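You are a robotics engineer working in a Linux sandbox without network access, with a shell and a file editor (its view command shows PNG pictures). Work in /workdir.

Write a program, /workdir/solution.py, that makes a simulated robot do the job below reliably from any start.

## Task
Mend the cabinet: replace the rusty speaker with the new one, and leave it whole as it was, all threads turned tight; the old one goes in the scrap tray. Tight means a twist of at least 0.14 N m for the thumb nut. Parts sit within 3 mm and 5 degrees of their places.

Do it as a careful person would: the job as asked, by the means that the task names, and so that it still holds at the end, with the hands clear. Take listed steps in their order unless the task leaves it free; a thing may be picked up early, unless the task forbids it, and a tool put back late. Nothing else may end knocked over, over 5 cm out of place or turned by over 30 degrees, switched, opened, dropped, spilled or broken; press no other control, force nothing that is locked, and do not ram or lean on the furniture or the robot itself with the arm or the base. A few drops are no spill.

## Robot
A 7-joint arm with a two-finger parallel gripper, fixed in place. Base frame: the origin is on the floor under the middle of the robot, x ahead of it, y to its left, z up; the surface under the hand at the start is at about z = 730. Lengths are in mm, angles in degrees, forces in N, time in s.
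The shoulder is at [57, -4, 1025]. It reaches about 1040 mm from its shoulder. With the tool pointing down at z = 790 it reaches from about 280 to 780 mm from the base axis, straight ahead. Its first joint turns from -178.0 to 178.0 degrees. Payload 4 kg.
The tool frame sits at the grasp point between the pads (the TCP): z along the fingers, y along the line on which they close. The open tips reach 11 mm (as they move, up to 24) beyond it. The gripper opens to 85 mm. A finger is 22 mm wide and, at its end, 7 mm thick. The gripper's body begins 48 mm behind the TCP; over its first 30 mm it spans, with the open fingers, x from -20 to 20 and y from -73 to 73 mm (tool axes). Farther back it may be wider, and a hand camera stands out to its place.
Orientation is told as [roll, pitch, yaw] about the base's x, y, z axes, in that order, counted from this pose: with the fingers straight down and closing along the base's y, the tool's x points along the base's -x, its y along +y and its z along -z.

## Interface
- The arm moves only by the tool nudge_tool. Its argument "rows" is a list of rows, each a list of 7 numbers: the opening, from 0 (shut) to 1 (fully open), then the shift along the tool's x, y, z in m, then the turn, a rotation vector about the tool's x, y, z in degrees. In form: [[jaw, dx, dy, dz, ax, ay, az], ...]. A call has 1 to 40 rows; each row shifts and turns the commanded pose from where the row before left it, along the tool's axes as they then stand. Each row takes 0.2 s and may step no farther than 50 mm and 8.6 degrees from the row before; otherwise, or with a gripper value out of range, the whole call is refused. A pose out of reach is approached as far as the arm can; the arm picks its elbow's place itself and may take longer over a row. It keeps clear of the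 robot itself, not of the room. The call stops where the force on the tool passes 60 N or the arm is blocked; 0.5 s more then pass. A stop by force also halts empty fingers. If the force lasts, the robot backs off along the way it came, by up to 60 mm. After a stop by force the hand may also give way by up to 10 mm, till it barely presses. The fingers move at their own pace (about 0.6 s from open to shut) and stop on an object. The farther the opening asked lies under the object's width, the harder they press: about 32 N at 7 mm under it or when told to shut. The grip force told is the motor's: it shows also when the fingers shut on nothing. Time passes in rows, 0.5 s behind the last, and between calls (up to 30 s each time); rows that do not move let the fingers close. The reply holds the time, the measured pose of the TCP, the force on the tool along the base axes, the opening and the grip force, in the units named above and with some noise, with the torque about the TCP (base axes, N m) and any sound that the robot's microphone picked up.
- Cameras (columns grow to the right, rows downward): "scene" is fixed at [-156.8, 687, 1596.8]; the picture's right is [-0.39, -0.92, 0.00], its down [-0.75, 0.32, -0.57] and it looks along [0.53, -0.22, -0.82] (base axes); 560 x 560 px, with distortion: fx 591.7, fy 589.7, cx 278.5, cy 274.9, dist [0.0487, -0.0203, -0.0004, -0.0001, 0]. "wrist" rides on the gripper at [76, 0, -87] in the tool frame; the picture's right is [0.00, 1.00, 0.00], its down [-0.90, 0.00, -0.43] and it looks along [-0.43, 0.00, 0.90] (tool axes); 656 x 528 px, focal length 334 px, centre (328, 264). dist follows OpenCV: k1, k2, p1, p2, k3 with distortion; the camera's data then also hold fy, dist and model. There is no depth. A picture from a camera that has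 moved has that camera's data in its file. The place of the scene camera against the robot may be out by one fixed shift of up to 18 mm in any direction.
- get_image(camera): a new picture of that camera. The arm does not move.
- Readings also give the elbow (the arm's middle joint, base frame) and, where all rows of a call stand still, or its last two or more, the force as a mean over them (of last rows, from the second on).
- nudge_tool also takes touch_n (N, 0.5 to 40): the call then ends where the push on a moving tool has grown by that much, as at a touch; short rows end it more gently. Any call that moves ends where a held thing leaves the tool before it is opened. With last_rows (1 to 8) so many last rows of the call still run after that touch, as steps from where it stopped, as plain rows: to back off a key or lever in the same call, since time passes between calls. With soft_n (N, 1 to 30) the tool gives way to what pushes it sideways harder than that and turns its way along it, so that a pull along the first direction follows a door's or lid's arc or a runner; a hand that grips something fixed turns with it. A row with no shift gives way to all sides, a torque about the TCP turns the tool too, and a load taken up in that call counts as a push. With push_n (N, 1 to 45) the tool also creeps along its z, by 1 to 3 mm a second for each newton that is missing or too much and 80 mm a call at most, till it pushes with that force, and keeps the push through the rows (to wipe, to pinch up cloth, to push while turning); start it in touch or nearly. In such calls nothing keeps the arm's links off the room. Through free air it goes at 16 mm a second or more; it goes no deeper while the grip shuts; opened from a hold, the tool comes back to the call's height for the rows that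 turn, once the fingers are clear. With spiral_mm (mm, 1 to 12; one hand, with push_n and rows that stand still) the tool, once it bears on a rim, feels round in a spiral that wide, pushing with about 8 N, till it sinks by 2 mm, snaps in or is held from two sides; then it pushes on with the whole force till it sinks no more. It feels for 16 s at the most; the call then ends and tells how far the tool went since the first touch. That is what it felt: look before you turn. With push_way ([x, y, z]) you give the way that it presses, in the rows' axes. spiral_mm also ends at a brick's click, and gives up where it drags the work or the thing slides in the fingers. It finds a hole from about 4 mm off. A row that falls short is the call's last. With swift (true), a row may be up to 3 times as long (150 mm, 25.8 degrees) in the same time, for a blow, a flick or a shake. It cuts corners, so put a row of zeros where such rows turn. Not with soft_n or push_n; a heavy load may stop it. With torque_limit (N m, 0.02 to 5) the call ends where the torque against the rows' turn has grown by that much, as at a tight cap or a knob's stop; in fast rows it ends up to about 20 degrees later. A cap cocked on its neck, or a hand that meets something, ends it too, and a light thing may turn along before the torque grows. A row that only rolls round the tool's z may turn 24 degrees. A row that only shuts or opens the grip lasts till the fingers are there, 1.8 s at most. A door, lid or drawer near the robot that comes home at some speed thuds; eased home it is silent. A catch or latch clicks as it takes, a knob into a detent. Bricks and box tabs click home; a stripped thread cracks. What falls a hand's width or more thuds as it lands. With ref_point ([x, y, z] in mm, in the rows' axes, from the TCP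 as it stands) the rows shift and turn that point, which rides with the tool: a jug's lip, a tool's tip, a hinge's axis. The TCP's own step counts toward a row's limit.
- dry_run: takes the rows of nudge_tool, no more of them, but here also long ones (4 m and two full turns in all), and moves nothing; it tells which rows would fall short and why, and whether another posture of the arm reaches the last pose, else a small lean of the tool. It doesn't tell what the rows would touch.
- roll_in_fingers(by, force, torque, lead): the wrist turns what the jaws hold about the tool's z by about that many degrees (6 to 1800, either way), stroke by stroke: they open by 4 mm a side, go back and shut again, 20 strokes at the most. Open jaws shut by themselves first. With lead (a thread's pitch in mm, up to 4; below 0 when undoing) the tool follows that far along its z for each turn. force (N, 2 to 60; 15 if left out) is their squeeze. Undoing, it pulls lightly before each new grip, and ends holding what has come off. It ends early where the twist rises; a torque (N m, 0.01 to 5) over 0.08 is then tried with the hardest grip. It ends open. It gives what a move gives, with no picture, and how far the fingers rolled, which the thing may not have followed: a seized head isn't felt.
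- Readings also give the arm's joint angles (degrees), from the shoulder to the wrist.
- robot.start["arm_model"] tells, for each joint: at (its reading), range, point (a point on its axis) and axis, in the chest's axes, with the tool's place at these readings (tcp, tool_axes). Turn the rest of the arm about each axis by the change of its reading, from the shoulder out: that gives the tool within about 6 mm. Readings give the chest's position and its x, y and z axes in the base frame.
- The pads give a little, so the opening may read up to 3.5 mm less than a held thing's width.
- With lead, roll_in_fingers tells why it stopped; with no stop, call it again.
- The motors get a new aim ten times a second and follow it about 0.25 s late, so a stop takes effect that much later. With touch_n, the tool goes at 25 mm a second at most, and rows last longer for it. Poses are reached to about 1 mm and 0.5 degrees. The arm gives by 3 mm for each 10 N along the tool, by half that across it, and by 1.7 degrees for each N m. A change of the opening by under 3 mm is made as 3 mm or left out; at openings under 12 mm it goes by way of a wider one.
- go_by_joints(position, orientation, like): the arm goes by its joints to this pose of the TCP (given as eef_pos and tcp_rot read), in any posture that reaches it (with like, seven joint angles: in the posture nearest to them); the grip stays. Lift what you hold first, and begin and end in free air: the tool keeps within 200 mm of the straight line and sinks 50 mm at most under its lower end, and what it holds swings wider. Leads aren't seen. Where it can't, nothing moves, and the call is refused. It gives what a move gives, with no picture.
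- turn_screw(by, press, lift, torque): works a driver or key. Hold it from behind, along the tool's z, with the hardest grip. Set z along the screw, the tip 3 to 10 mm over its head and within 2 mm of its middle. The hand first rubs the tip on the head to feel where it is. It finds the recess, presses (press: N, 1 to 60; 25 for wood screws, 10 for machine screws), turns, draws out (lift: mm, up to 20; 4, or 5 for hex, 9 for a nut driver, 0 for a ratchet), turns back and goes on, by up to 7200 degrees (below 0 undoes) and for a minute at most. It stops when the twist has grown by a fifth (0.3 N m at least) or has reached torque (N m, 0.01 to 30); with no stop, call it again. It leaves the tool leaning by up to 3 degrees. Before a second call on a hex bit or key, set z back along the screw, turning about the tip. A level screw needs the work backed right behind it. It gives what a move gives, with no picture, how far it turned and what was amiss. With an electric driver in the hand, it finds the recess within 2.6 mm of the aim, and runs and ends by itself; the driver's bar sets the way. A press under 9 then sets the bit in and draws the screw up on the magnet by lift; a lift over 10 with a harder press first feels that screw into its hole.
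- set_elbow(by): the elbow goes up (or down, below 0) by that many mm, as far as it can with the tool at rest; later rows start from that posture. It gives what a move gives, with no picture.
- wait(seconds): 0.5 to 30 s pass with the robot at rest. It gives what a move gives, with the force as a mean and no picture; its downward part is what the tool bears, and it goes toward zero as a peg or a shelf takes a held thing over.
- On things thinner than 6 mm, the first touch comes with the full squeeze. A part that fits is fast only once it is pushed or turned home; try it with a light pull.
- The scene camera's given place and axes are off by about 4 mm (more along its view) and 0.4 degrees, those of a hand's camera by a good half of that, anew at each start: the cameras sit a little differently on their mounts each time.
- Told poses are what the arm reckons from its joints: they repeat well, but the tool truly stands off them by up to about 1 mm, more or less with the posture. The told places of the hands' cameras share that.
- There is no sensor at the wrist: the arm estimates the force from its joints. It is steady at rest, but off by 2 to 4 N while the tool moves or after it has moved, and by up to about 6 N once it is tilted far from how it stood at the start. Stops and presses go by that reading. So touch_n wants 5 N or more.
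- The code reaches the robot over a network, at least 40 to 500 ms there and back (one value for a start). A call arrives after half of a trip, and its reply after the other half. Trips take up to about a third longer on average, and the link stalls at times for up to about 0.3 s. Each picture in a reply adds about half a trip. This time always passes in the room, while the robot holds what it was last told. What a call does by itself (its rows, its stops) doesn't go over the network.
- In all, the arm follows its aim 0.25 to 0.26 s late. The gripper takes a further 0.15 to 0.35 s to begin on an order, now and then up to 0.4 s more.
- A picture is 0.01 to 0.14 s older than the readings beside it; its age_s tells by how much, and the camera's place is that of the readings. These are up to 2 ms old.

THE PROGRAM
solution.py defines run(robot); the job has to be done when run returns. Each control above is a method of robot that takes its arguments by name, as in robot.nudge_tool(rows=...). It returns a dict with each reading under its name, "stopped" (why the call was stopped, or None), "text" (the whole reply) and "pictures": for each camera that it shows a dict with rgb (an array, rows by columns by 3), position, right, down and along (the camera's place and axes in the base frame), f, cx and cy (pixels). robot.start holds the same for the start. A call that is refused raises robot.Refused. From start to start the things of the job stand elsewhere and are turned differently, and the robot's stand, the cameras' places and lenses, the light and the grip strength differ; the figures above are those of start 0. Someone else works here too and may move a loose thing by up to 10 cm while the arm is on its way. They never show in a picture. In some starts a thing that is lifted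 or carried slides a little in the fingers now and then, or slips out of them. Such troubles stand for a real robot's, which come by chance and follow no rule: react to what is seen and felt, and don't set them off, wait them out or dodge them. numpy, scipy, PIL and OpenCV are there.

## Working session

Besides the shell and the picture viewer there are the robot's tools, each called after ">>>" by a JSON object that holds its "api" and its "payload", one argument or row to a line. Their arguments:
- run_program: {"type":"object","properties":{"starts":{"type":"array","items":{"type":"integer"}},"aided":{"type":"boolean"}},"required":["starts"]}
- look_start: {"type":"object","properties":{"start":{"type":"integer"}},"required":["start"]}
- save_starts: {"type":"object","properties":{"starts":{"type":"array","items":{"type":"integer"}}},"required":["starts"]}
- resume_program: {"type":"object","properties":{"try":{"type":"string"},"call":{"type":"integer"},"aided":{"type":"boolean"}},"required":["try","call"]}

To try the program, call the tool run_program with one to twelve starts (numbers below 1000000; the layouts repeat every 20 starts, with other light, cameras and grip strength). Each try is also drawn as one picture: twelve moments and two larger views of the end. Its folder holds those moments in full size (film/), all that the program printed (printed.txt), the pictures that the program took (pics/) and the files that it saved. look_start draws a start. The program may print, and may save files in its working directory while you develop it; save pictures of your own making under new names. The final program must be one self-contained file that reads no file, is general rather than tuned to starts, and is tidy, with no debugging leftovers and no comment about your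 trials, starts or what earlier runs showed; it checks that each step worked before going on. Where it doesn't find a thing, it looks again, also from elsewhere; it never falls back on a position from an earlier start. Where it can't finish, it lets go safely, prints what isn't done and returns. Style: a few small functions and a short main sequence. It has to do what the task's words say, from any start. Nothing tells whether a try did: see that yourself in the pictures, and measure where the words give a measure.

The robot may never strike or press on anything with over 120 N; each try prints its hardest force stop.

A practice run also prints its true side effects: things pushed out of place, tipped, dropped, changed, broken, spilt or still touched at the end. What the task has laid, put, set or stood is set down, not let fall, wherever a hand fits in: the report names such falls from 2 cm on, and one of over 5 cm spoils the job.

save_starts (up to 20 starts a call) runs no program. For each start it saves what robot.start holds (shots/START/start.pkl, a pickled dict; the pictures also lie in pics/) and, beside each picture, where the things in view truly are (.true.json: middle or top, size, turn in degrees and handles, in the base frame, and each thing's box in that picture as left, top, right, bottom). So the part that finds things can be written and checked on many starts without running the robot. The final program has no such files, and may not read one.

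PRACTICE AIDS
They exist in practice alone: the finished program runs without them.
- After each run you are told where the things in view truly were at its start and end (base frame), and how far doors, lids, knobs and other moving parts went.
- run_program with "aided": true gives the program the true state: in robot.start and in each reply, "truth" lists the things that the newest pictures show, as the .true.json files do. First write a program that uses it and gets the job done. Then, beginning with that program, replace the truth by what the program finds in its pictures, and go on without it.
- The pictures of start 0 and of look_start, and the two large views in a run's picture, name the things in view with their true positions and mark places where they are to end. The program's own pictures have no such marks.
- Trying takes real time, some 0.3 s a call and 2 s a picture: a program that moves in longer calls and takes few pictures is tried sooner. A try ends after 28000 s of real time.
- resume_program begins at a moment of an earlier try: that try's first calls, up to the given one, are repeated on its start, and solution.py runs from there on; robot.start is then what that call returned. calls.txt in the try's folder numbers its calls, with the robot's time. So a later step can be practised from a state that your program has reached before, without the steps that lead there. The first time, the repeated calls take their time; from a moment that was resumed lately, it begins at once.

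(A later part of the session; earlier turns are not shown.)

```bash
mkdir -p /workdir/dev; cd /workdir; cat > dev/base.py <<'EOF'
import numpy as np, cv2, time, pickle
from scipy.spatial.transform import Rotation as Rot
DOWN = np.diag([-1.0, 1.0, -1.0])
def rot_of(rpy): return Rot.from_euler('xyz', rpy, degrees=True).as_matrix() @ DOWN
def upright(yaw): return rot_of([0,0,yaw])
class Arm:
    def __init__(s, robot):
        s.robot=robot; s.jaw=1.0; s.note(robot.start); s.jaw=min(1,robot.start['grip_width']/85)
    def note(s,r):
        s.r=r; s.p=np.array(r['eef_pos'],float); s.R=rot_of(r['tcp_rot']); return r
    def rows(s,p,R,step,turn=8.0):
        d=np.array(p,float)-s.p; w=Rot.from_matrix(s.R.T@R).as_rotvec(degrees=True)
        n=int(max(1,np.ceil(np.linalg.norm(d)/step),np.ceil(np.linalg.norm(w)/turn)))
        out=[];Rk=s.R
        for k in range(n):
            out.append([s.jaw,*(Rk.T@d/n/1000),*(w/n)]); Rk=Rk@Rot.from_rotvec(w/n,degrees=True).as_matrix()
        return [[float(v) for v in r] for r in out]
    def move(s,p,R=None,step=40,**kw):
        R=s.R if R is None else R
        rows=s.rows(p,R,step)
        for i in range(0,len(rows),40):
            r=s.note(s.robot.nudge_tool(rows=rows[i:i+40],**kw))
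        print('move',np.round(p,1),'->',r['eef_pos'],r['tcp_rot'],'F',r['contact_force'],'w',r['grip_width'],'t',r['time_s'],r['stopped'],list(r.get('pictures',{})))
        return r
    def grip(s,mm):
        s.jaw=float(np.clip(mm/85,0,1)); r=s.note(s.robot.nudge_tool(rows=[[s.jaw,0,0,0,0,0,0]])); print('grip',mm,r['grip_width'],r['grasp_force'],r['eef_pos'],r['contact_force']); return r
def thing(r,name): return [t for t in r['truth'] if t['name']==name and 'centre' in t]
EOF
cat dev/base.py > solution.py; cat >> solution.py <<'EOF'
def run(robot):
    a=Arm(robot)
    print(type(robot.start['truth']), robot.start['truth'])
    T=robot.start
    if isinstance(T['truth'],dict): T={'truth':T['truth']['things']}
    c=np.array(thing(T,'rusty speaker')[0]['centre']); n=np.array(thing(T,'new speaker')[0]['centre'])
    u=np.array([1,1,0])/2**.5
    Z=np.array([0,0,1.])
    def at(p,z): return np.array([p[0],p[1],z])
    r=a.move(at(c-60*u,1000),upright(45)); print(r['text']); 
    r=robot.get_image(camera='wrist'); print(r.keys(), r['text'], r.get('truth'))
    robot.get_image(camera='scene')
    a.move(at(c-20*u,880),upright(45)); robot.get_image(camera='wrist')
    nut=np.array(thing(T,'thumb nut')[0]['centre'])
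    a.move(at(nut,840),upright(45)); robot.get_image(camera='wrist')
    a.move(at(nut,900),upright(45))
    a.move(at(n,900),upright(45)); robot.get_image(camera='wrist')
    a.move(at(n,840),upright(45)); robot.get_image(camera='wrist')
    a.move(at(n,950),upright(45))
    a.move(at(c+60*u,1050),Rot.from_euler('z',45,degrees=True).as_matrix()@rot_of([0,-25,0])); robot.get_image(camera='wrist')
EOF
```

```text
(no output)
```

>>> {"api": "run_program", "payload": {
  "starts": [0],
  "aided": true
}}

```text
start 0: the program ran to its end; ended at 15 s after 15 calls; force stops 0; side effects: none; picture: runs/003_start0/film.png
truly, at the start (base frame, mm): new speaker middle [122.0, 547.0, 768.0], turned 49.0 degrees; thumb nut middle [293.0, 448.0, 768.0], turned -45.0 degrees; thumb nut middle [378.0, 533.0, 768.0], turned -45.0 degrees; thumb nut middle [378.0, 363.0, 768.0], turned -45.0 degrees; thumb nut middle [462.0, 448.0, 768.0], turned -45.0 degrees; rusty speaker middle [378.0, 448.0, 784.0], turned -45.0 degrees; scrap tray top [556.0, 263.0, 743.0], turned 135.0 degrees; scrap tray middle [556.0, 263.0, 751.0], turned -45.0 degrees
truly, at the end (base frame, mm): new speaker middle [122.0, 547.0, 768.0], turned 49.0 degrees; thumb nut middle [293.0, 448.0, 768.0], turned -45.0 degrees; thumb nut middle [378.0, 533.0, 768.0], turned -45.0 degrees; thumb nut middle [378.0, 363.0, 768.0], turned -45.0 degrees; thumb nut middle [462.0, 448.0, 768.0], turned -45.0 degrees; rusty speaker middle [378.0, 448.0, 784.0], turned -45.0 degrees; scrap tray top [556.0, 263.0, 743.0], turned 135.0 degrees; speaker cabinet front middle [378.0, 448.0, 759.0], turned -45.0 degrees; grey job board middle [349.0, 420.0, 734.0], turned -45.0 degrees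; leaflet middle [637.0, 688.0, 863.0], turned -60.0 degrees; scrap tray middle [556.0, 263.0, 751.0], turned -45.0 degrees
tion: [0.1, 0.0, 1025.0]
chest axes: [[1.0, 0.0001, 0.0], [-0.0001, 1.0, 0.0], [0.0, 0.0, 1.0]]
dict_keys(['stopped', 'text', 'taken', 'truth', 'pictures']) taken [{'name': 'new speaker', 'centre': [122.0, 547.0, 768.0], 'size': [160.0, 160.0, 58.0], 'yaw': 49.0, 'tilt': 0, 'foot_top_z': [739.0, 797.0], 'handles': [[122.0, 547.0, 786.0]]}, {'name': 'thumb nut', 'centre': [293.0, 448.0, 768.0], 'size': [22.0, 22.0, 19.0], 'yaw': -45.0, 'tilt': 0, 'foot_top_z': [759.0, 778.0]}, {'name': 'thumb nut', 'centre': [378.0, 533.0, 768.0], 'size': [22.0, 22.0, 19.0], 'yaw': -45.0, 'tilt': 0, 'foot_top_z': [759.0, 778.0]}, {'name': 'thumb nut', 'centre': [378.0, 363.0, 768.0], 'size': [22.0, 22.0, 19.0], 'yaw': -45.0, 'tilt': 0, 'foot_top_z': [759.0, 778.0]}, {'name': 'thumb nut', 'centre': [462.0, 448.0, 768.0], 'size': [22.0, 22.0, 19.0], 'yaw': -45.0, 'tilt': 0, 'foot_top_z': [759.0, 778.0]}, {'name': 'rusty speaker', 'centre': [378.0, 448.0, 784.0], 'size': [160.0, 160.0, 58.0], 'yaw': -45.0, 'tilt': 0, 'foot_top_z': [755.0, 813.0], 'handles': [[378.0, 448.0, 802.0]]}, {'name': 'scrap tray', 'top': [556.0, 263.0, 743.0], 'size': [196.0, 196.0], 'yaw': 135.0}, {'name': 'speaker cabinet front', 'centre': [378.0, 448.0, 759.0], 'size': [240.0, 220.0, 40.0], 'yaw': -45.0, 'tilt': 0, 'foot_top_z': [739.0, 779.0]}, {'name': 'grey job board', 'centre': [349.0, 420.0, 734.0], 'size': [740.0, 330.0, 9.0], 'yaw': -45.0, 'tilt': 0, 'foot_top_z': [730.0, 739.0]}, {'name': 'scrap tray', 'centre': [556.0, 263.0, 751.0], 'size': [205.0, 205.0, 24.0], 'yaw': -45.0, 'tilt': 0, 'foot_top_z': [739.0, 763.0]}, {'name': 'leaflet', 'centre': [637.0, 688.0, 863.0], 'size': [420.0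, 193.0, 265.0], 'yaw': -60.0, 'tilt': 0, 'foot_top_z': [730.0, 995.0]}]
move [363.9 433.9 880. ] -> [364.3, 434.1, 880.6] [-0.2, -0.3, 44.9] F [0.1, -1.2, 1.8] w 85.3 t 4.5 None []
move [293. 448. 840.] -> [293.3, 447.0, 839.9] [-0.2, -0.3, 45.0] F [1.0, 0.0, 1.3] w 85.3 t 5.8 None []
move [293. 448. 900.] -> [293.3, 448.6, 900.7] [0.2, 0.3, 45.0] F [0.6, -0.9, 1.1] w 85.3 t 7.0 None []
move [122. 547. 900.] -> [121.6, 547.0, 899.5] [-0.1, 0.3, 45.0] F [2.6, -0.5, 1.2] w 85.3 t 8.6 None []
move [122. 547. 840.] -> [122.3, 547.3, 840.2] [0.1, -0.2, 45.2] F [0.8, -1.6, 2.4] w 85.3 t 9.7 None []
move [122. 547. 950.] -> [122.1, 546.6, 949.5] [0.2, -0.2, 45.1] F [1.9, -1.9, 1.6] w 85.3 t 11.7 None []
move [ 420.4  490.4 1050. ] -> [419.4, 490.5, 1051.2] [-0.1, -25.0, 44.9] F [0.6, -0.3, 0.8] w 85.3 t 14.6 None []
```

```bash
cd /workdir; ls -R runs/003_start0; cat runs/003_start0/calls.txt; head -c 3000 runs/003_start0/printed.txt; cat runs/003_start0/pics/*wrist.json
```

```text
runs/003_start0:
calls.txt
film
film.png
pics
printed.txt
solution.py

runs/003_start0/film:
00_0s.png
01_0s.png
02_3s.png
03_3s.png
04_3s.png
05_9s.png
06_9s.png
07_15s.png
08_15s.png
09_15s.png
10_15s.png
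11_15s.png

runs/003_start0/pics:
000_scene.json
000_scene.png
000_wrist.json
000_wrist.png
002_wrist.json
002_wrist.png
003_scene.json
003_scene.png
005_wrist.json
005_wrist.png
007_wrist.json
007_wrist.png
011_wrist.json
011_wrist.png
013_wrist.json
013_wrist.png
017_wrist.json
017_wrist.png
1 2.7 s nudge_tool
2 2.8 s get_image
3 2.9 s get_image
4 4.5 s nudge_tool
5 4.6 s get_image
6 5.8 s nudge_tool
7 5.8 s get_image
8 7.0 s nudge_tool
9 8.6 s nudge_tool
10 8.7 s get_image
11 9.7 s nudge_tool
12 9.7 s get_image
13 11.7 s nudge_tool
14 14.6 s nudge_tool
15 14.7 s get_image
<class 'list'> [{'name': 'new speaker', 'centre': [122.0, 547.0, 768.0], 'size': [160.0, 160.0, 58.0], 'yaw': 49.0, 'tilt': 0, 'foot_top_z': [739.0, 797.0], 'handles': [[122.0, 547.0, 786.0]]}, {'name': 'thumb nut', 'centre': [293.0, 448.0, 768.0], 'size': [22.0, 22.0, 19.0], 'yaw': -45.0, 'tilt': 0, 'foot_top_z': [759.0, 778.0]}, {'name': 'thumb nut', 'centre': [378.0, 533.0, 768.0], 'size': [22.0, 22.0, 19.0], 'yaw': -45.0, 'tilt': 0, 'foot_top_z': [759.0, 778.0]}, {'name': 'thumb nut', 'centre': [378.0, 363.0, 768.0], 'size': [22.0, 22.0, 19.0], 'yaw': -45.0, 'tilt': 0, 'foot_top_z': [759.0, 778.0]}, {'name': 'thumb nut', 'centre': [462.0, 448.0, 768.0], 'size': [22.0, 22.0, 19.0], 'yaw': -45.0, 'tilt': 0, 'foot_top_z': [759.0, 778.0]}, {'name': 'rusty speaker', 'centre': [378.0, 448.0, 784.0], 'size': [160.0, 160.0, 58.0], 'yaw': -45.0, 'tilt': 0, 'foot_top_z': [755.0, 813.0], 'handles': [[378.0, 448.0, 802.0]]}, {'name': 'scrap tray', 'top': [556.0, 263.0, 743.0], 'size': [196.0, 196.0], 'yaw': 135.0}, {'name': 'scrap tray', 'centre': [556.0, 263.0, 751.0], 'size': [205.0, 205.0, 24.0], 'yaw': -45.0, 'tilt': 0, 'foot_top_z': [739.0, 763.0]}]
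move [ 335.6  405.6 1000. ] -> [335.1, 405.2, 999.3] [0.1, 0.2, 45.0] F [1.3, -2.3, 1.6] w 85.3 t 2.7 None []
time_s: 2.7
eef_pos: [335.1, 405.2, 999.3]
tcp_rot: [0.1, 0.2, 45.0]
contact_force: [1.3, -2.3, 1.6]
ft_torque: [0.61, 0.19, -0.1]
grip_width: 85.3
grasp_force: 0.1
joint angles: [22.5, 40.3, -62.9, 78.7, 35.4, 82.0, 140.6]
elbow: [311.0, 95.1, 1348.8]
joints allow a turn about the tool's z of: [360.0, -50.0]
chest position: [0.1, 0.0, 1025.0]
chest axes: [[1.0, 0.0001, 0.0], [-0.0001, 1.0, 0.0], [0.0, 0.0, 1.0]]
dict_keys(['stopped', 'text', 'taken', 'truth', 'pictures']) taken [{'name': 'new speaker', 'centre': [122.0, 547.0, 768.0], 'size': [160.0, 160.0, 58.0], 'yaw': 49.0, 'tilt': 0, 'foot_top_z': [739.0, 797.0], 'handles': [[122.0, 547.0, 786.0]]}, {'name': 'thumb nut', 'centre': [293.0, 448.0, 768.0], 'size': [22.0, 22.0, 19.0], 'yaw': -45.0, 'tilt': 0, 'foot_top_z': [759.0, 778.0]}, {'name': 'thumb nut', 'centre': [378.0, 533.0, 768.0], 'size': [22.0, 22.0, 19.0], 'yaw': -45.0, 'tilt': 0, 'foot_top_z': [759.0, 778.0]}, {'name': 'thumb nut', 'centre': [378.0, 363.0, 768.0], 'size': [22.0, 22.0, 19.0], 'yaw': -45.0, 'tilt': 0, 'foot_top_z': [759.0, 778.0]}, {'name': 'thumb nut', 'centre': [462.0, 448.0, 768.0], 'size': [22.0, 22.0, 19.0], 'yaw': -45.0, 'tilt': 0, 'foot_top_z': [759.0, 778.0]}, {'name': 'rusty speaker', 'centre': [378.0, 448.0, 784.0], 'size': [160.0, 160.0, 58.0], 'yaw': -45.0, 'tilt': 0, 'foot_top_z': [755.0, 813.0], 'handles': [[378.0, 448.0, 802.0]]}, {'name': 'scrap tray', 'top': [556.0, 263.0, 743.0], 'size': [196.0, 196.0], 'yaw': 135.0}, {'name': 'speaker cabinet front', 'centre': [378.0, 448.0, 759.0], 'size': [240.0, 220.0, 40.0], 'yaw': -45.0, 'tilt': 0, 'foot_top_z': [739.0, 779.0]}, {'name': 'grey job board', 'centre': [349.0, 420.0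, 734.0], 'size': [740.0, 330.{"position": [381.1, 54.2, 1127.1], "right": [0.0013, 1.0, 0.0009], "down": [0.9039, -0.0014, 0.428], "along": [0.428, 0.0002, -0.9039], "f": 334.4, "cx": 328.0, "cy": 264.0, "age_s": 0.031}{"position": [281.6, 352.4, 1086.7], "right": [-0.7055, 0.7087, 0.0032], "down": [0.6421, 0.6374, 0.4259], "along": [0.2997, 0.3026, -0.9047], "f": 334.4, "cx": 328.0, "cy": 264.0, "age_s": 0.043}{"position": [310.3, 381.2, 967.3], "right": [-0.7051, 0.7091, -0.0015], "down": [0.6386, 0.6359, 0.4332], "along": [0.3083, 0.3045, -0.9013], "f": 334.4, "cx": 328.0, "cy": 264.0, "age_s": 0.043}{"position": [238.9, 394.7, 926.8], "right": [-0.7065, 0.7077, -0.001], "down": [0.6376, 0.637, 0.4332], "along": [0.3072, 0.3054, -0.9013], "f": 334.4, "cx": 328.0, "cy": 264.0, "age_s": 0.028}{"position": [68.1, 493.7, 987.0], "right": [-0.7073, 0.7069, 0.0012], "down": [0.6399, 0.6396, 0.4258], "along": [0.3002, 0.302, -0.9048], "f": 334.4, "cx": 328.0, "cy": 264.0, "age_s": 0.016}{"position": [68.9, 494.1, 927.0], "right": [-0.7079, 0.7063, 0.0034], "down": [0.6382, 0.6375, 0.4314], "along": [0.3026, 0.3076, -0.9022], "f": 334.4, "cx": 328.0, "cy": 264.0, "age_s": 0.044}{"position": [344.8, 417.1, 1097.9], "right": [-0.7041, 0.7101, -0.0005], "down": [0.4528, 0.4495, 0.77], "along": [0.5469, 0.5419, -0.638], "f": 334.4, "cx": 328.0, "cy": 264.0, "age_s": 0.047}
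```

View /workdir/runs/003_start0/film.png

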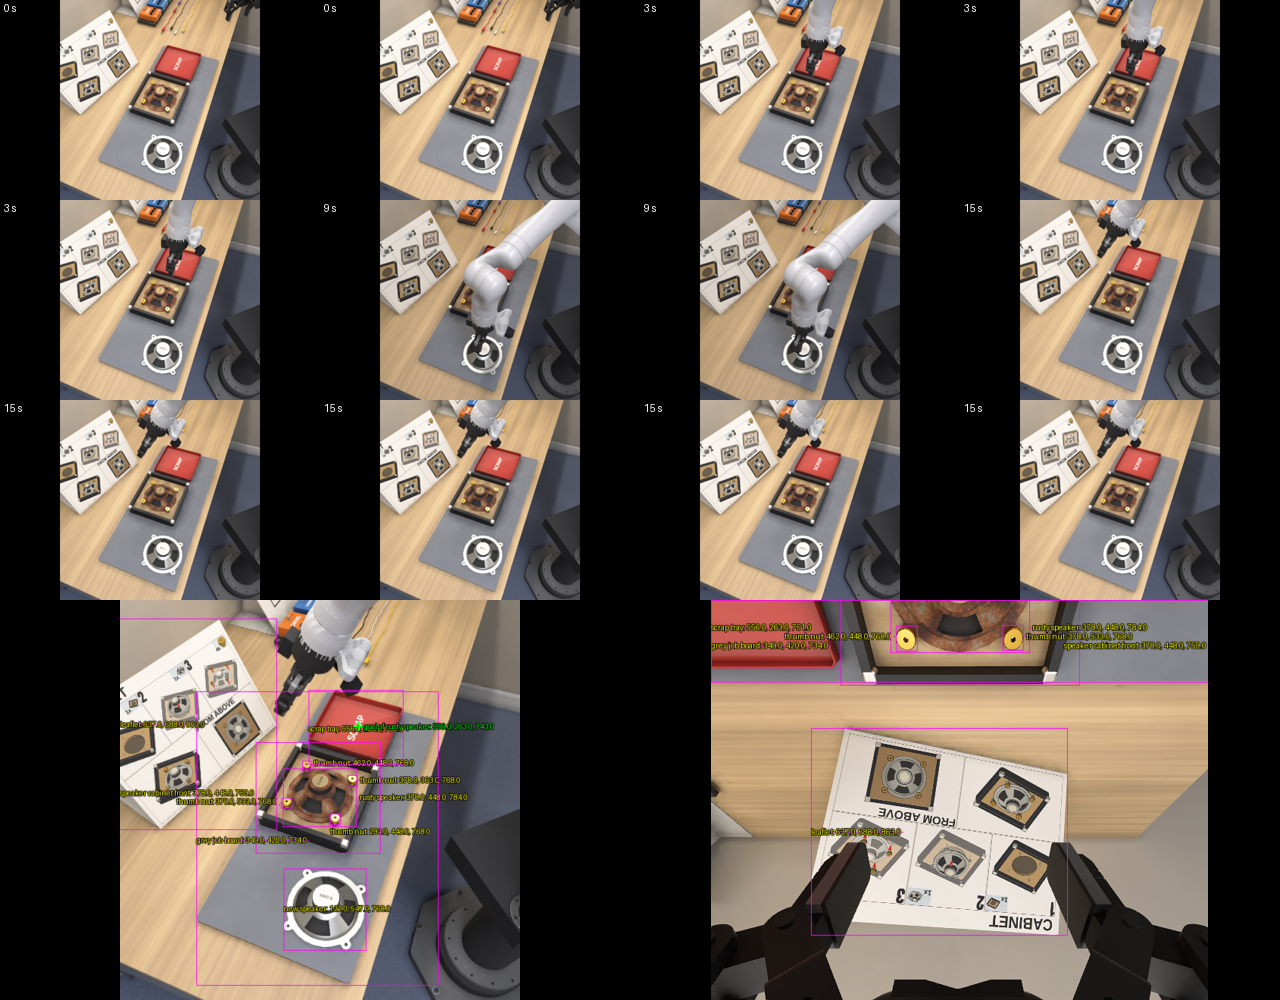

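```bash
cd /workdir; cat > dev/mont.py <<'EOF'
import sys
from PIL import Image, ImageDraw
out=sys.argv[1]; cols=int(sys.argv[2]); sc=float(sys.argv[3]); fs=sys.argv[4:]
ims=[Image.open(f).convert('RGB') for f in fs]
w=int(max(i.width for i in ims)*sc); h=int(max(i.height for i in ims)*sc)
M=Image.new('RGB',(w*cols,h*((len(ims)+cols-1)//cols)))
for k,(i,f) in enumerate(zip(ims,fs)):
    i=i.resize((int(i.width*sc),int(i.height*sc)),Image.LANCZOS); ImageDraw.Draw(i).text((3,3),f[-34:],fill=(0,255,0))
    M.paste(i,(k%cols*w,k//cols*h))
M.save(out)
EOF
P=runs/003_start0/pics; python3 dev/mont.py pics/a.png 2 1.3 $P/002_wrist.png $P/005_wrist.png $P/007_wrist.png $P/013_wrist.png
```

```text
(no output)
```

View /workdir/pics/a.png

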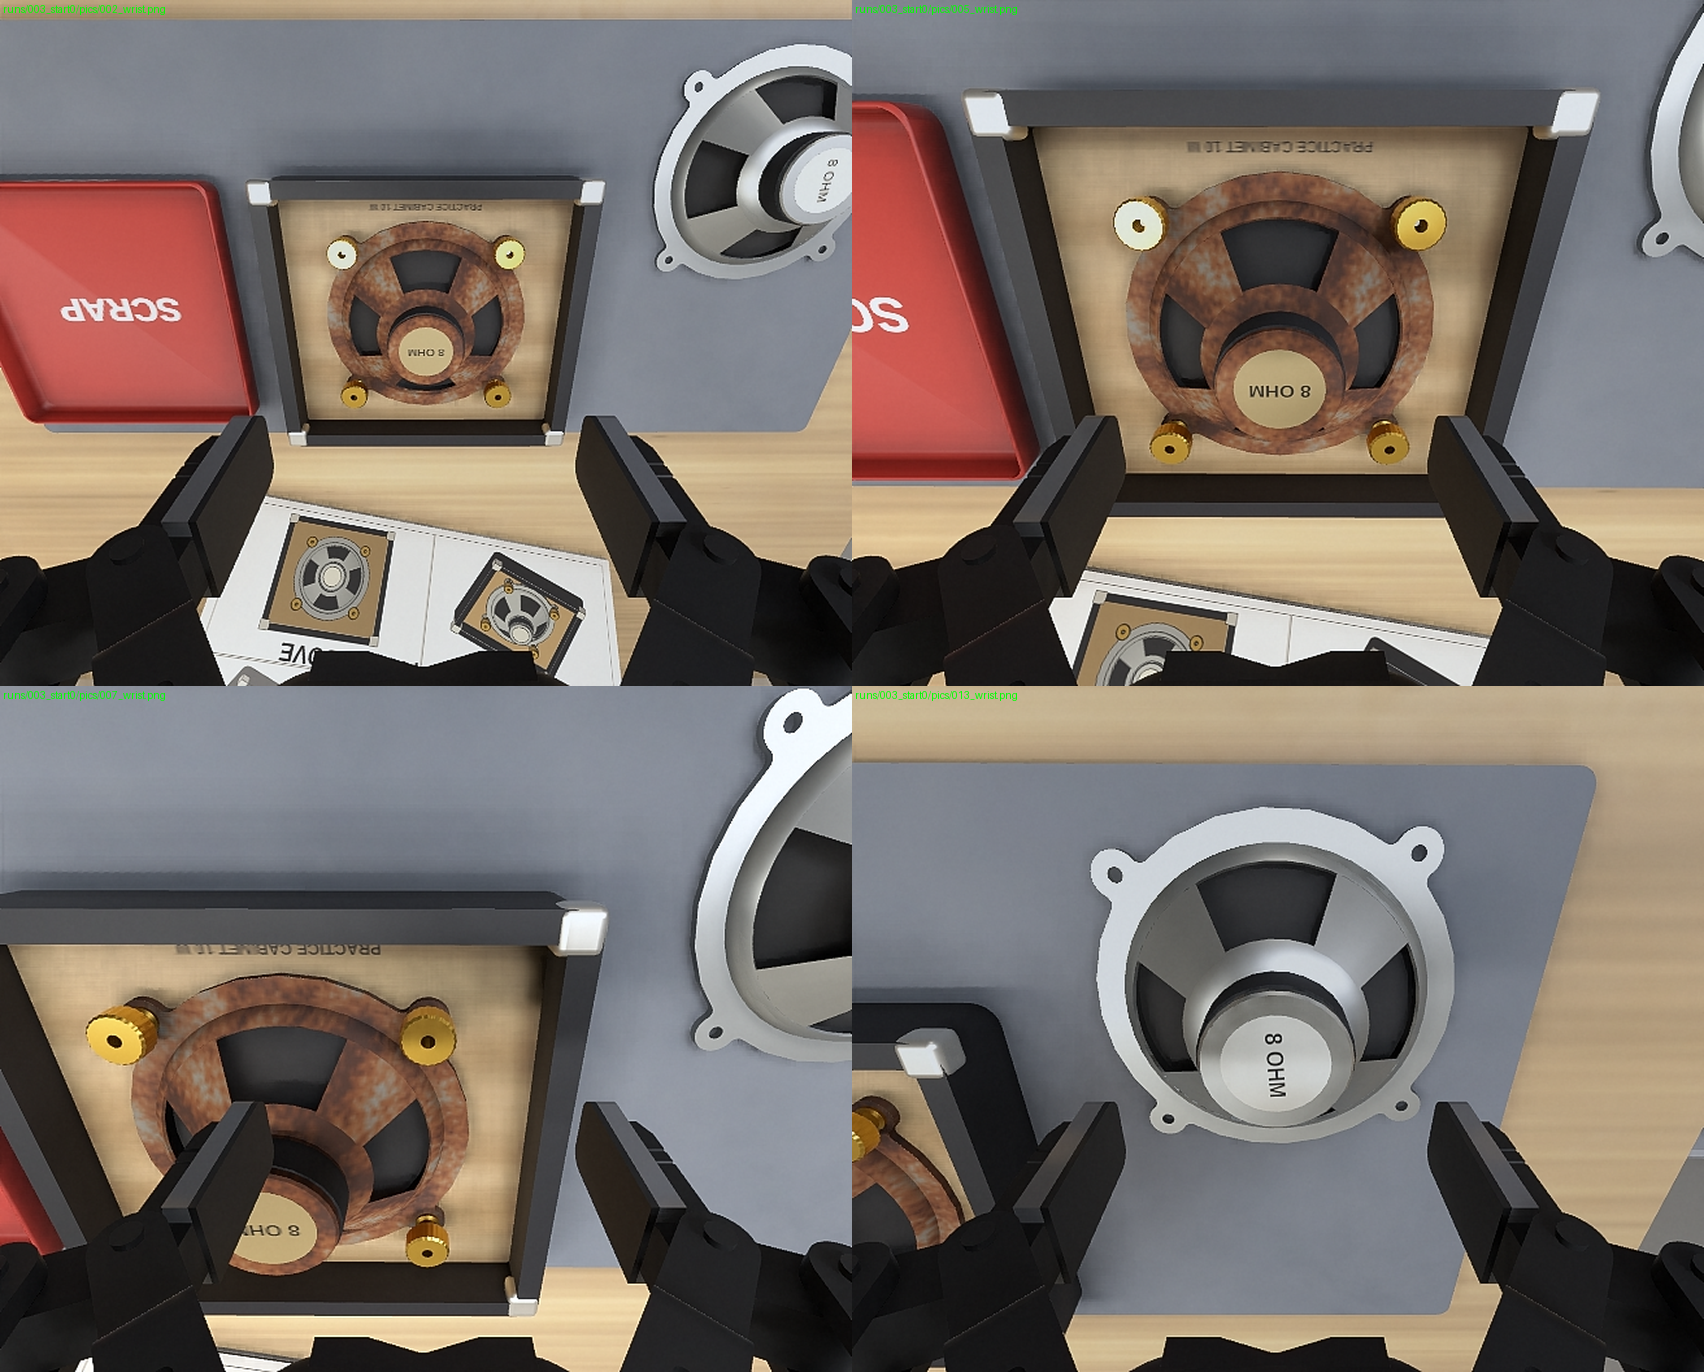

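```bash
cd /workdir; cat dev/base.py > solution.py; cat >> solution.py <<'EOF'
def show(r): print('   |', r['text'].replace('\n',' | ').split('chest position')[0], '||', r['text'].split('chest axes')[-1].split('\n',1)[-1] if '\n' in r['text'].split('chest axes')[-1] else '')
def run(robot):
    a=Arm(robot)
    T=robot.start
    c=np.array(thing(T,'rusty speaker')[0]['centre']); n=np.array(thing(T,'new speaker')[0]['centre'])
    u=np.array([1,1,0])/2**.5
    def at(p,z): return np.array([p[0],p[1],z])
    spot=c-160*u
    R=upright(-45)
    a.move(at(spot,900),R)
    for w in (85,52,22):
        a.grip(w); a.move(at(spot,775),R)
        r=a.move(at(spot,740),R,step=2,touch_n=6); show(r)
        a.move(at(spot,790),R)
    nut=np.array([378-84.85-.3,448,0])
    a.grip(34)
    a.move(at(spot,860),R); a.move(at(nut,860),R); a.move(at(nut,820),R); a.move(at(nut,820),R); robot.get_image(camera='wrist')
    a.move(at(nut,792),R,step=5,touch_n=8); a.move(at(nut,792),R); robot.get_image(camera='wrist')
    for k in range(8):
        r=a.note(robot.roll_in_fingers(by=-360,lead=-1.0,force=30,torque=1.0)); print(r['text']); print([k for k in r])
        robot.get_image(camera='wrist')
        if r['grip_width']<25: break
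EOF
```

```text
(no output)
```

>>> {"api": "run_program", "payload": {
  "starts": [0],
  "aided": true
}}

```text
start 0: the program ran to its end; ended at 275 s after 36 calls; force stops 0; side effects: cab nut is still touched; picture: runs/004_start0/film.png
truly, at the start (base frame, mm): new speaker middle [122.0, 547.0, 768.0], turned 49.0 degrees; thumb nut middle [293.0, 448.0, 768.0], turned -45.0 degrees; thumb nut middle [378.0, 533.0, 768.0], turned -45.0 degrees; thumb nut middle [378.0, 363.0, 768.0], turned -45.0 degrees; thumb nut middle [462.0, 448.0, 768.0], turned -45.0 degrees; rusty speaker middle [378.0, 448.0, 784.0], turned -45.0 degrees; scrap tray top [556.0, 263.0, 743.0], turned 135.0 degrees; scrap tray middle [556.0, 263.0, 751.0], turned -45.0 degrees
truly, at the end (base frame, mm): new speaker middle [122.0, 547.0, 768.0], turned 49.0 degrees; thumb nut middle [293.0, 448.0, 779.0], turned 79.0 degrees; thumb nut middle [378.0, 533.0, 768.0], turned -45.0 degrees; thumb nut middle [378.0, 363.0, 768.0], turned -45.0 degrees; thumb nut middle [462.0, 448.0, 768.0], turned -45.0 degrees; rusty speaker middle [378.0, 448.0, 784.0], turned -45.0 degrees; grey job board middle [349.0, 420.0, 734.0], turned -45.0 degrees; speaker cabinet front middle [378.0, 448.0, 759.0], turned -45.0 degrees; scrap tray middle [556.0, 263.0, 751.0], turned -45.0 degrees; leaflet middle [637.0, 688.0, 863.0], turned -60.0 degrees
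4, -0.1, 0.74]
ft_torque: [0.12, 0.02, -0.12]
grip_width: 32.8
grasp_force: 0.0
joint angles: [44.8, 47.4, -29.0, 91.3, 27.3, 49.2, 50.6]
elbow: [283.0, 212.0, 1311.9]
chest position: [0.1, 0.0, 1025.0]
chest axes: [[1.0, 0.0, 0.0], [0.0, 1.0, 0.0], [0.0, 0.0, 1.0]]
fingers rolled: -360.0
strokes: 4
['stopped', 'text', 'time_s', 'eef_pos', 'tcp_rot', 'contact_force', 'mean force', 'ft_torque', 'grip_width', 'grasp_force', 'joint angles', 'elbow', 'chest position', 'chest axes', 'fingers rolled', 'strokes', 'truth', 'pictures']
time_s: 225.6
eef_pos: [292.2, 449.3, 798.6]
tcp_rot: [-1.3, 0.3, -44.5]
contact_force: [1.4, 0.0, 0.2]
mean force: [1.39, 0.04, 0.21]
ft_torque: [0.19, 0.1, -0.17]
grip_width: 32.8
grasp_force: 0.1
joint angles: [44.9, 47.6, -29.1, 90.7, 26.9, 50.0, 51.6]
elbow: [282.9, 213.1, 1311.0]
chest position: [0.1, 0.0, 1025.0]
chest axes: [[1.0, 0.0, 0.0], [0.0, 1.0, 0.0], [0.0, 0.0, 1.0]]
fingers rolled: -360.0
strokes: 4
['stopped', 'text', 'time_s', 'eef_pos', 'tcp_rot', 'contact_force', 'mean force', 'ft_torque', 'grip_width', 'grasp_force', 'joint angles', 'elbow', 'chest position', 'chest axes', 'fingers rolled', 'strokes', 'truth', 'pictures']
time_s: 265.9
eef_pos: [293.4, 448.5, 799.9]
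tcp_rot: [-1.5, 0.2, -44.7]
contact_force: [3.4, 0.1, 1.0]
mean force: [3.4, 0.03, 0.98]
ft_torque: [0.08, 0.56, -0.26]
grip_width: 32.8
grasp_force: 0.1
joint angles: [44.9, 47.5, -29.0, 90.4, 26.6, 50.5, 51.7]
elbow: [282.9, 213.1, 1311.0]
chest position: [0.1, 0.0, 1025.0]
chest axes: [[1.0, 0.0, 0.0], [0.0, 1.0, 0.0], [0.0, 0.0, 1.0]]
fingers rolled: -360.0
strokes: 4
['stopped', 'text', 'time_s', 'eef_pos', 'tcp_rot', 'contact_force', 'mean force', 'ft_torque', 'grip_width', 'grasp_force', 'joint angles', 'elbow', 'chest position', 'chest axes', 'fingers rolled', 'strokes', 'truth', 'pictures']
time_s: 274.6
eef_pos: [293.5, 449.0, 805.2]
tcp_rot: [1.1, 1.0, 85.1]
contact_force: [1.6, -1.0, -0.1]
ft_torque: [0.3, 0.28, -0.23]
grip_width: 22.0
grasp_force: 31.6
joint angles: [31.3, 58.7, -58.8, 89.5, 52.9, 64.7, 162.4]
elbow: [369.1, 178.0, 1247.7]
chest position: [0.1, 0.0, 1025.0]
chest axes: [[1.0, 0.0, 0.0], [0.0, 1.0, 0.0], [0.0, 0.0, 1.0]]
fingers rolled: -130.0
strokes: 2
stopped: it has come off its thread and is still held
['stopped', 'text', 'time_s', 'eef_pos', 'tcp_rot', 'contact_force', 'ft_torque', 'grip_width', 'grasp_force', 'joint angles', 'elbow', 'chest position', 'chest axes', 'fingers rolled', 'strokes', 'truth', 'pictures']
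```

```bash
cd /workdir; grep -v -E "^\[|chest|elbow" runs/004_start0/printed.txt | cut -c1-400 | head -90; ls runs/004_start0/pics
```

```text
move [264.9 334.9 900. ] -> [264.8, 334.4, 899.6] [-0.1, 0.0, -44.7] F [1.2, -1.8, 1.6] w 85.3 t 2.7 None []
grip 85 85.3 0.0 [264.8, 334.4, 899.6] [1.3, -1.8, 1.5]
move [264.9 334.9 775. ] -> [267.3, 337.0, 781.6] [1.2, 0.0, -45.4] F [3.1, -2.2, 12.8] w 86.8 t 4.9 None []
move [264.9 334.9 740. ] -> [267.1, 337.1, 781.4] [2.4, 0.1, -45.4] F [-0.6, -0.5, 3.7] w 85.7 t 6.0 stopped in row 3: the force on the tool changed by as much as was asked; the commanded pose now lies on the row's line, as far along as the tool got []
move [264.9 334.9 790. ] -> [264.9, 336.0, 789.2] [-0.6, 0.0, -45.0] F [1.2, -1.1, 1.2] w 85.3 t 6.8 None []
grip 52 52.6 0.0 [265.0, 335.1, 789.2] [1.1, -1.2, 1.4]
move [264.9 334.9 775. ] -> [265.0, 334.9, 775.0] [-0.2, 0.2, -45.0] F [0.6, 0.3, 2.6] w 52.6 t 9.1 None []
move [264.9 334.9 740. ] -> [264.9, 334.5, 759.4] [0.0, -0.3, -45.0] F [1.4, -2.6, 2.5] w 52.6 t 11.9 stopped in row 11: the force on the tool changed by as much as was asked; the commanded pose now lies on the row's line, as far along as the tool got []
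move [264.9 334.9 790. ] -> [265.2, 335.3, 790.3] [0.2, 0.2, -45.0] F [1.3, -0.9, -0.5] w 51.8 t 12.7 None []
grip 22 22.3 0.0 [265.1, 335.3, 790.4] [1.3, -0.3, -0.4]
move [264.9 334.9 775. ] -> [265.0, 335.0, 774.4] [0.1, 0.2, -45.0] F [0.7, -1.0, 1.6] w 22.3 t 14.7 None []
move [264.9 334.9 740. ] -> [264.3, 335.3, 762.9] [-0.3, 0.0, -45.0] F [1.2, -2.5, 2.3] w 22.0 t 17.0 stopped in row 9: the force on the tool changed by as much as was asked; the commanded pose now lies on the row's line, as far along as the tool got []
move [264.9 334.9 790. ] -> [265.7, 334.4, 789.8] [0.3, 0.1, -45.0] F [1.4, -0.5, 0.0] w 22.3 t 17.8 None []
grip 34 33.8 0.2 [264.7, 334.4, 790.0] [2.5, -1.0, 0.5]
move [264.9 334.9 860. ] -> [264.9, 334.3, 859.7] [0.1, -0.1, -45.0] F [0.6, -0.3, -0.1] w 34.6 t 19.9 None []
move [292.8 448.  860. ] -> [293.6, 448.8, 859.0] [-0.5, -0.1, -45.0] F [-0.6, -1.2, 0.5] w 34.6 t 21.1 None []
move [292.8 448.  820. ] -> [292.9, 448.2, 820.7] [0.4, 0.1, -45.0] F [1.7, -0.9, 2.0] w 34.6 t 21.8 None []
move [292.8 448.  820. ] -> [292.8, 447.8, 819.4] [-0.1, -0.1, -45.0] F [1.4, -1.3, 1.5] w 33.8 t 22.7 None []
move [292.8 448.  792. ] -> [292.8, 447.7, 792.4] [-0.1, -0.1, -45.1] F [1.2, -2.4, 2.4] w 33.8 t 24.6 None []
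move [292.8 448.  792. ] -> [292.7, 447.7, 792.3] [-0.1, -0.1, -45.1] F [1.2, -2.5, 2.5] w 33.8 t 25.4 None []
time_s: 65.4
eef_pos: [293.0, 448.4, 793.8]
tcp_rot: [-0.3, 0.0, -45.0]
contact_force: [-0.5, -1.9, 0.8]
mean force: [-0.53, -1.92, 0.66]
ft_torque: [0.31, -0.09, -0.07]
grip_width: 32.8
grasp_force: 0.2
joint angles: [43.8, 48.1, -31.3, 91.9, 30.6, 49.0, 47.9]
fingers rolled: -360.0
strokes: 4
time_s: 105.2
eef_pos: [292.7, 448.5, 795.1]
tcp_rot: [-0.3, 0.3, -45.0]
contact_force: [0.7, -0.6, 1.5]
mean force: [0.68, -0.55, 1.44]
ft_torque: [0.13, 0.15, -0.14]
grip_width: 32.8
grasp_force: 0.1
joint angles: [44.5, 47.6, -29.8, 92.0, 28.8, 48.5, 49.3]
fingers rolled: -360.0
strokes: 4
time_s: 145.0
eef_pos: [292.7, 448.5, 796.3]
tcp_rot: [-0.5, 0.2, -45.1]
contact_force: [2.1, 0.4, 2.1]
mean force: [2.08, 0.42, 2.1]
ft_torque: [0.15, 0.26, -0.19]
grip_width: 32.8
grasp_force: 0.1
joint angles: [44.9, 47.4, -29.2, 91.8, 28.0, 48.7, 49.8]
fingers rolled: -360.0
strokes: 4
time_s: 185.1
eef_pos: [292.9, 448.4, 797.4]
tcp_rot: [-0.9, 0.3, -45.1]
contact_force: [0.6, -0.1, 0.6]
mean force: [0.54, -0.1, 0.74]
ft_torque: [0.12, 0.02, -0.12]
grip_width: 32.8
grasp_force: 0.0
joint angles: [44.8, 47.4, -29.0, 91.3, 27.3, 49.2, 50.6]
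fingers rolled: -360.0
strokes: 4
time_s: 225.6
eef_pos: [292.2, 449.3, 798.6]
tcp_rot: [-1.3, 0.3, -44.5]
contact_force: [1.4, 0.0, 0.2]
mean force: [1.39, 0.04, 0.21]
ft_torque: [0.19, 0.1, -0.17]
grip_width: 32.8
grasp_force: 0.1
joint angles: [44.9, 47.6, -29.1, 90.7, 26.9, 50.0, 51.6]
fingers rolled: -360.0
strokes: 4
time_s: 265.9
eef_pos: [293.4, 448.5, 799.9]
tcp_rot: [-1.5, 0.2, -44.7]
contact_force: [3.4, 0.1, 1.0]
mean force: [3.4, 0.03, 0.98]
ft_torque: [0.08, 0.56, -0.26]
grip_width: 32.8
grasp_force: 0.1
joint angles: [44.9, 47.5, -29.0, 90.4, 26.6, 50.5, 51.7]
fingers rolled: -360.0
strokes: 4
time_s: 274.6
eef_pos: [293.5, 449.0, 805.2]
tcp_rot: [1.1, 1.0, 85.1]
contact_force: [1.6, -1.0, -0.1]
000_scene.json
000_scene.png
000_wrist.json
000_wrist.png
023_wrist.json
023_wrist.png
026_wrist.json
026_wrist.png
029_wrist.json
029_wrist.png
032_wrist.json
032_wrist.png
035_wrist.json
035_wrist.png
038_wrist.json
038_wrist.png
041_wrist.json
041_wrist.png
044_wrist.json
044_wrist.png
046_wrist.json
046_wrist.png
```

```bash
cd /workdir; P=runs/004_start0/pics; python3 dev/mont.py pics/a.png 2 1.2 $P/023_wrist.png $P/026_wrist.png $P/044_wrist.png $P/046_wrist.png; ls -l --time-style=full-iso runs/004_start0 runs/003_start0; ls -l --time-style=full-iso solution.py; cat runs/004_start0/calls.txt | tail -16
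```

```text
runs/003_start0:
total 952
-rw-r--r-- 1 agent agent    287 1970-01-01 00:00:00.000000000 +0000 calls.txt
drwxr-xr-x 2 agent agent   4096 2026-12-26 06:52:14.802414667 +0000 film
-rw-r--r-- 1 agent agent 953870 1970-01-01 00:00:00.000000000 +0000 film.png
drwxr-xr-x 2 agent agent   4096 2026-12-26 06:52:09.773920677 +0000 pics
-rw-r--r-- 1 agent agent   4096 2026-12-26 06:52:08.632481811 +0000 printed.txt
-rw-r--r-- 1 agent agent   2684 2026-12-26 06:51:53.481674180 +0000 solution.py

runs/004_start0:
total 1208
-rw-r--r-- 1 agent agent     778 1970-01-01 00:00:00.000000000 +0000 calls.txt
drwxr-xr-x 2 agent agent    4096 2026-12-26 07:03:25.942384527 +0000 film
-rw-r--r-- 1 agent agent 1205020 1970-01-01 00:00:00.000000000 +0000 film.png
drwxr-xr-x 2 agent agent    4096 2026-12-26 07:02:59.746276403 +0000 pics
-rw-r--r-- 1 agent agent    8484 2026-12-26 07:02:58.569143897 +0000 printed.txt
-rw-r--r-- 1 agent agent    2745 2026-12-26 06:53:35.792189832 +0000 solution.py
-rw-r--r-- 1 agent agent 2745 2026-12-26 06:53:13.731575911 +0000 solution.py
21 25.4 s nudge_tool
22 25.4 s get_image
23 65.4 s roll_in_fingers
24 65.4 s get_image
25 105.2 s roll_in_fingers
26 105.3 s get_image
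27 145.0 s roll_in_fingers
28 145.1 s get_image
29 185.1 s roll_in_fingers
30 185.2 s get_image
31 225.6 s roll_in_fingers
32 225.7 s get_image
33 265.9 s roll_in_fingers
34 266.0 s get_image
35 274.6 s roll_in_fingers
36 274.7 s get_image
```

View /workdir/pics/a.png

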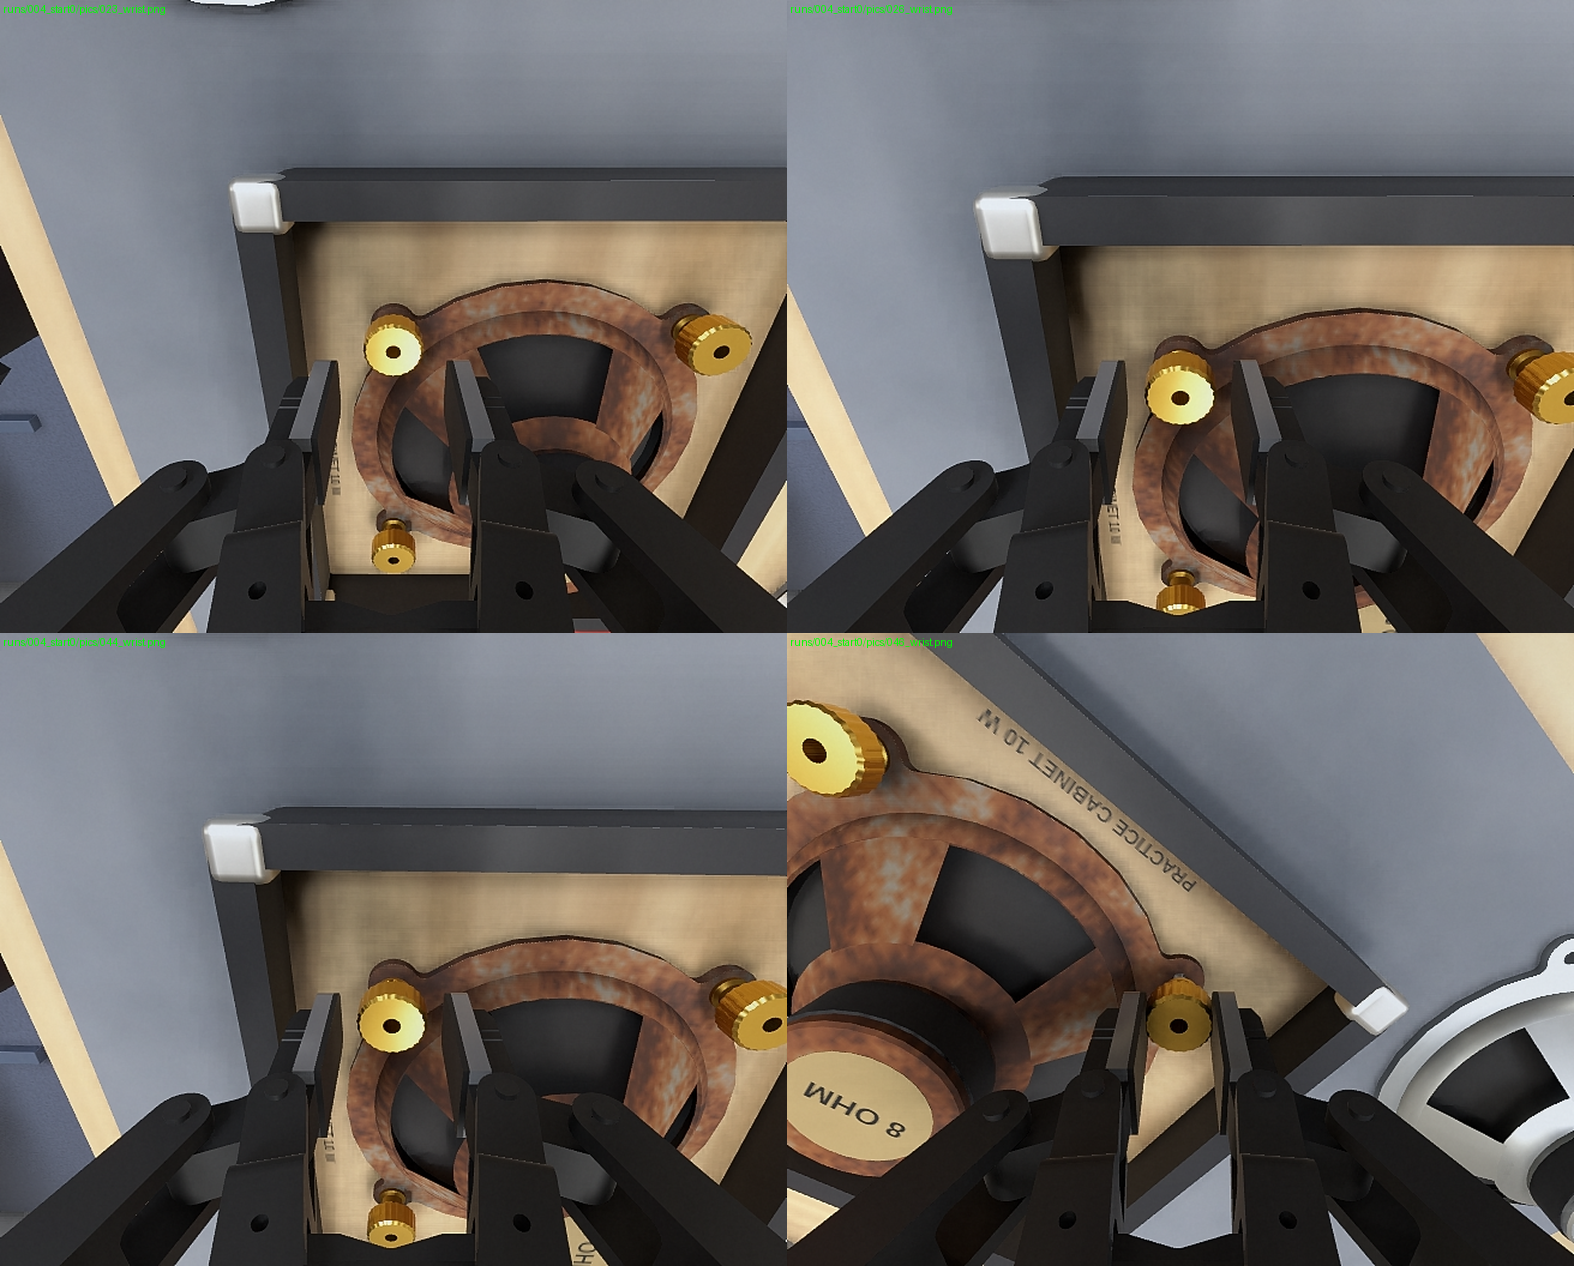

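```bash
cd /workdir; cat >> dev/base.py <<'EOF'
T0=time.time()
def show(tag,r):
    extra=[l for l in r['text'].split('\n') if not l.startswith(('time_s','eef_pos','tcp_rot','contact_force','ft_torque','grip_width','grasp_force','joint angles','elbow','chest','joints allow'))]
    nuts=[(t['centre'],t['yaw'],t['tilt']) for t in r.get('truth',[]) if t['name']=='thumb nut']
    print(f"[{time.time()-T0:5.0f}] {tag} t={r['time_s']} p={r['eef_pos']} r={r['tcp_rot']} F={r['contact_force']} M={r['ft_torque']} w={r['grip_width']} g={r['grasp_force']} j={r['joint angles']}",extra)
def at(p,z): return np.array([p[0],p[1],z],float)
EOF
cat dev/base.py > solution.py; cat >> solution.py <<'EOF'
def run(robot):
    a=Arm(robot)
    c=np.array([377.6,448.3,0]); u=np.array([1,1,0])/2**.5
    nut=c+[-84.85,0,0]
    def go(tag,rows,**kw):
        r=a.note(robot.nudge_tool(rows=[[float(v) for v in x] for x in rows],**kw)); show(tag,r); return r
    a.move(at(nut,900),upright(-120)); a.grip(32)
    r=a.note(robot.go_by_joints(position=[*nut[:2],900],orientation=[0,0,-120],like=[62,30,0,80,0,70,0])); show('joints',r)
    a.move(at(nut,830),upright(-120)); j=a.jaw
    for d in (0,0,.3,.3,.3,.3,-.3,-.3,-.3,-.3,1,-1): go(f'x{d}',[[j,d/1000,0,0,0,0,0]])
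    for d in (.5,.5,-.5,-.5): go(f'z{d}',[[j,0,0,d/1000,0,0,0]])
    go('roll',[[j,0,0,0,0,0,24]]*6)
    try: go('rollswift',[[j,0,0,0,0,0,-48]]*6,swift=True)
    except robot.Refused as e: print(e); go('roll',[[j,0,0,0,0,0,-24]]*12)
    try: go('roll+dz',[[j,0,0,0.0001,0,0,24]]*12)
    except robot.Refused as e: print(e); go('roll',[[j,0,0,0,0,0,24]]*12)
    R=upright(96-360)
    a.move(at(nut,791),R,step=5,touch_n=8); a.move(at(nut,791),R)
    shut=15/85
    for k in range(12):
        rows=[] if k==0 else [[shut,0,0,0.0024,0,0,0],[j,0,0,0,0,0,0]]+[[j,0,0,0,0,0,24]]*12
        rows+=[[shut,0,0,0,0,0,0]]+[[shut,0,0,0,0,0,-24]]*12
        r=go('stroke',rows); z=r['eef_pos'][2]
        r=go('pull',[[shut,0,0,-0.003,0,0,0]]+[[shut,0,0,0,0,0,0]]*2)
        if r['eef_pos'][2]-z>2.3: break
    a.jaw=shut
    robot.get_image(camera='wrist')
    a.move(at(nut,830)); robot.get_image(camera='wrist')
EOF
```

```text
(no output)
```

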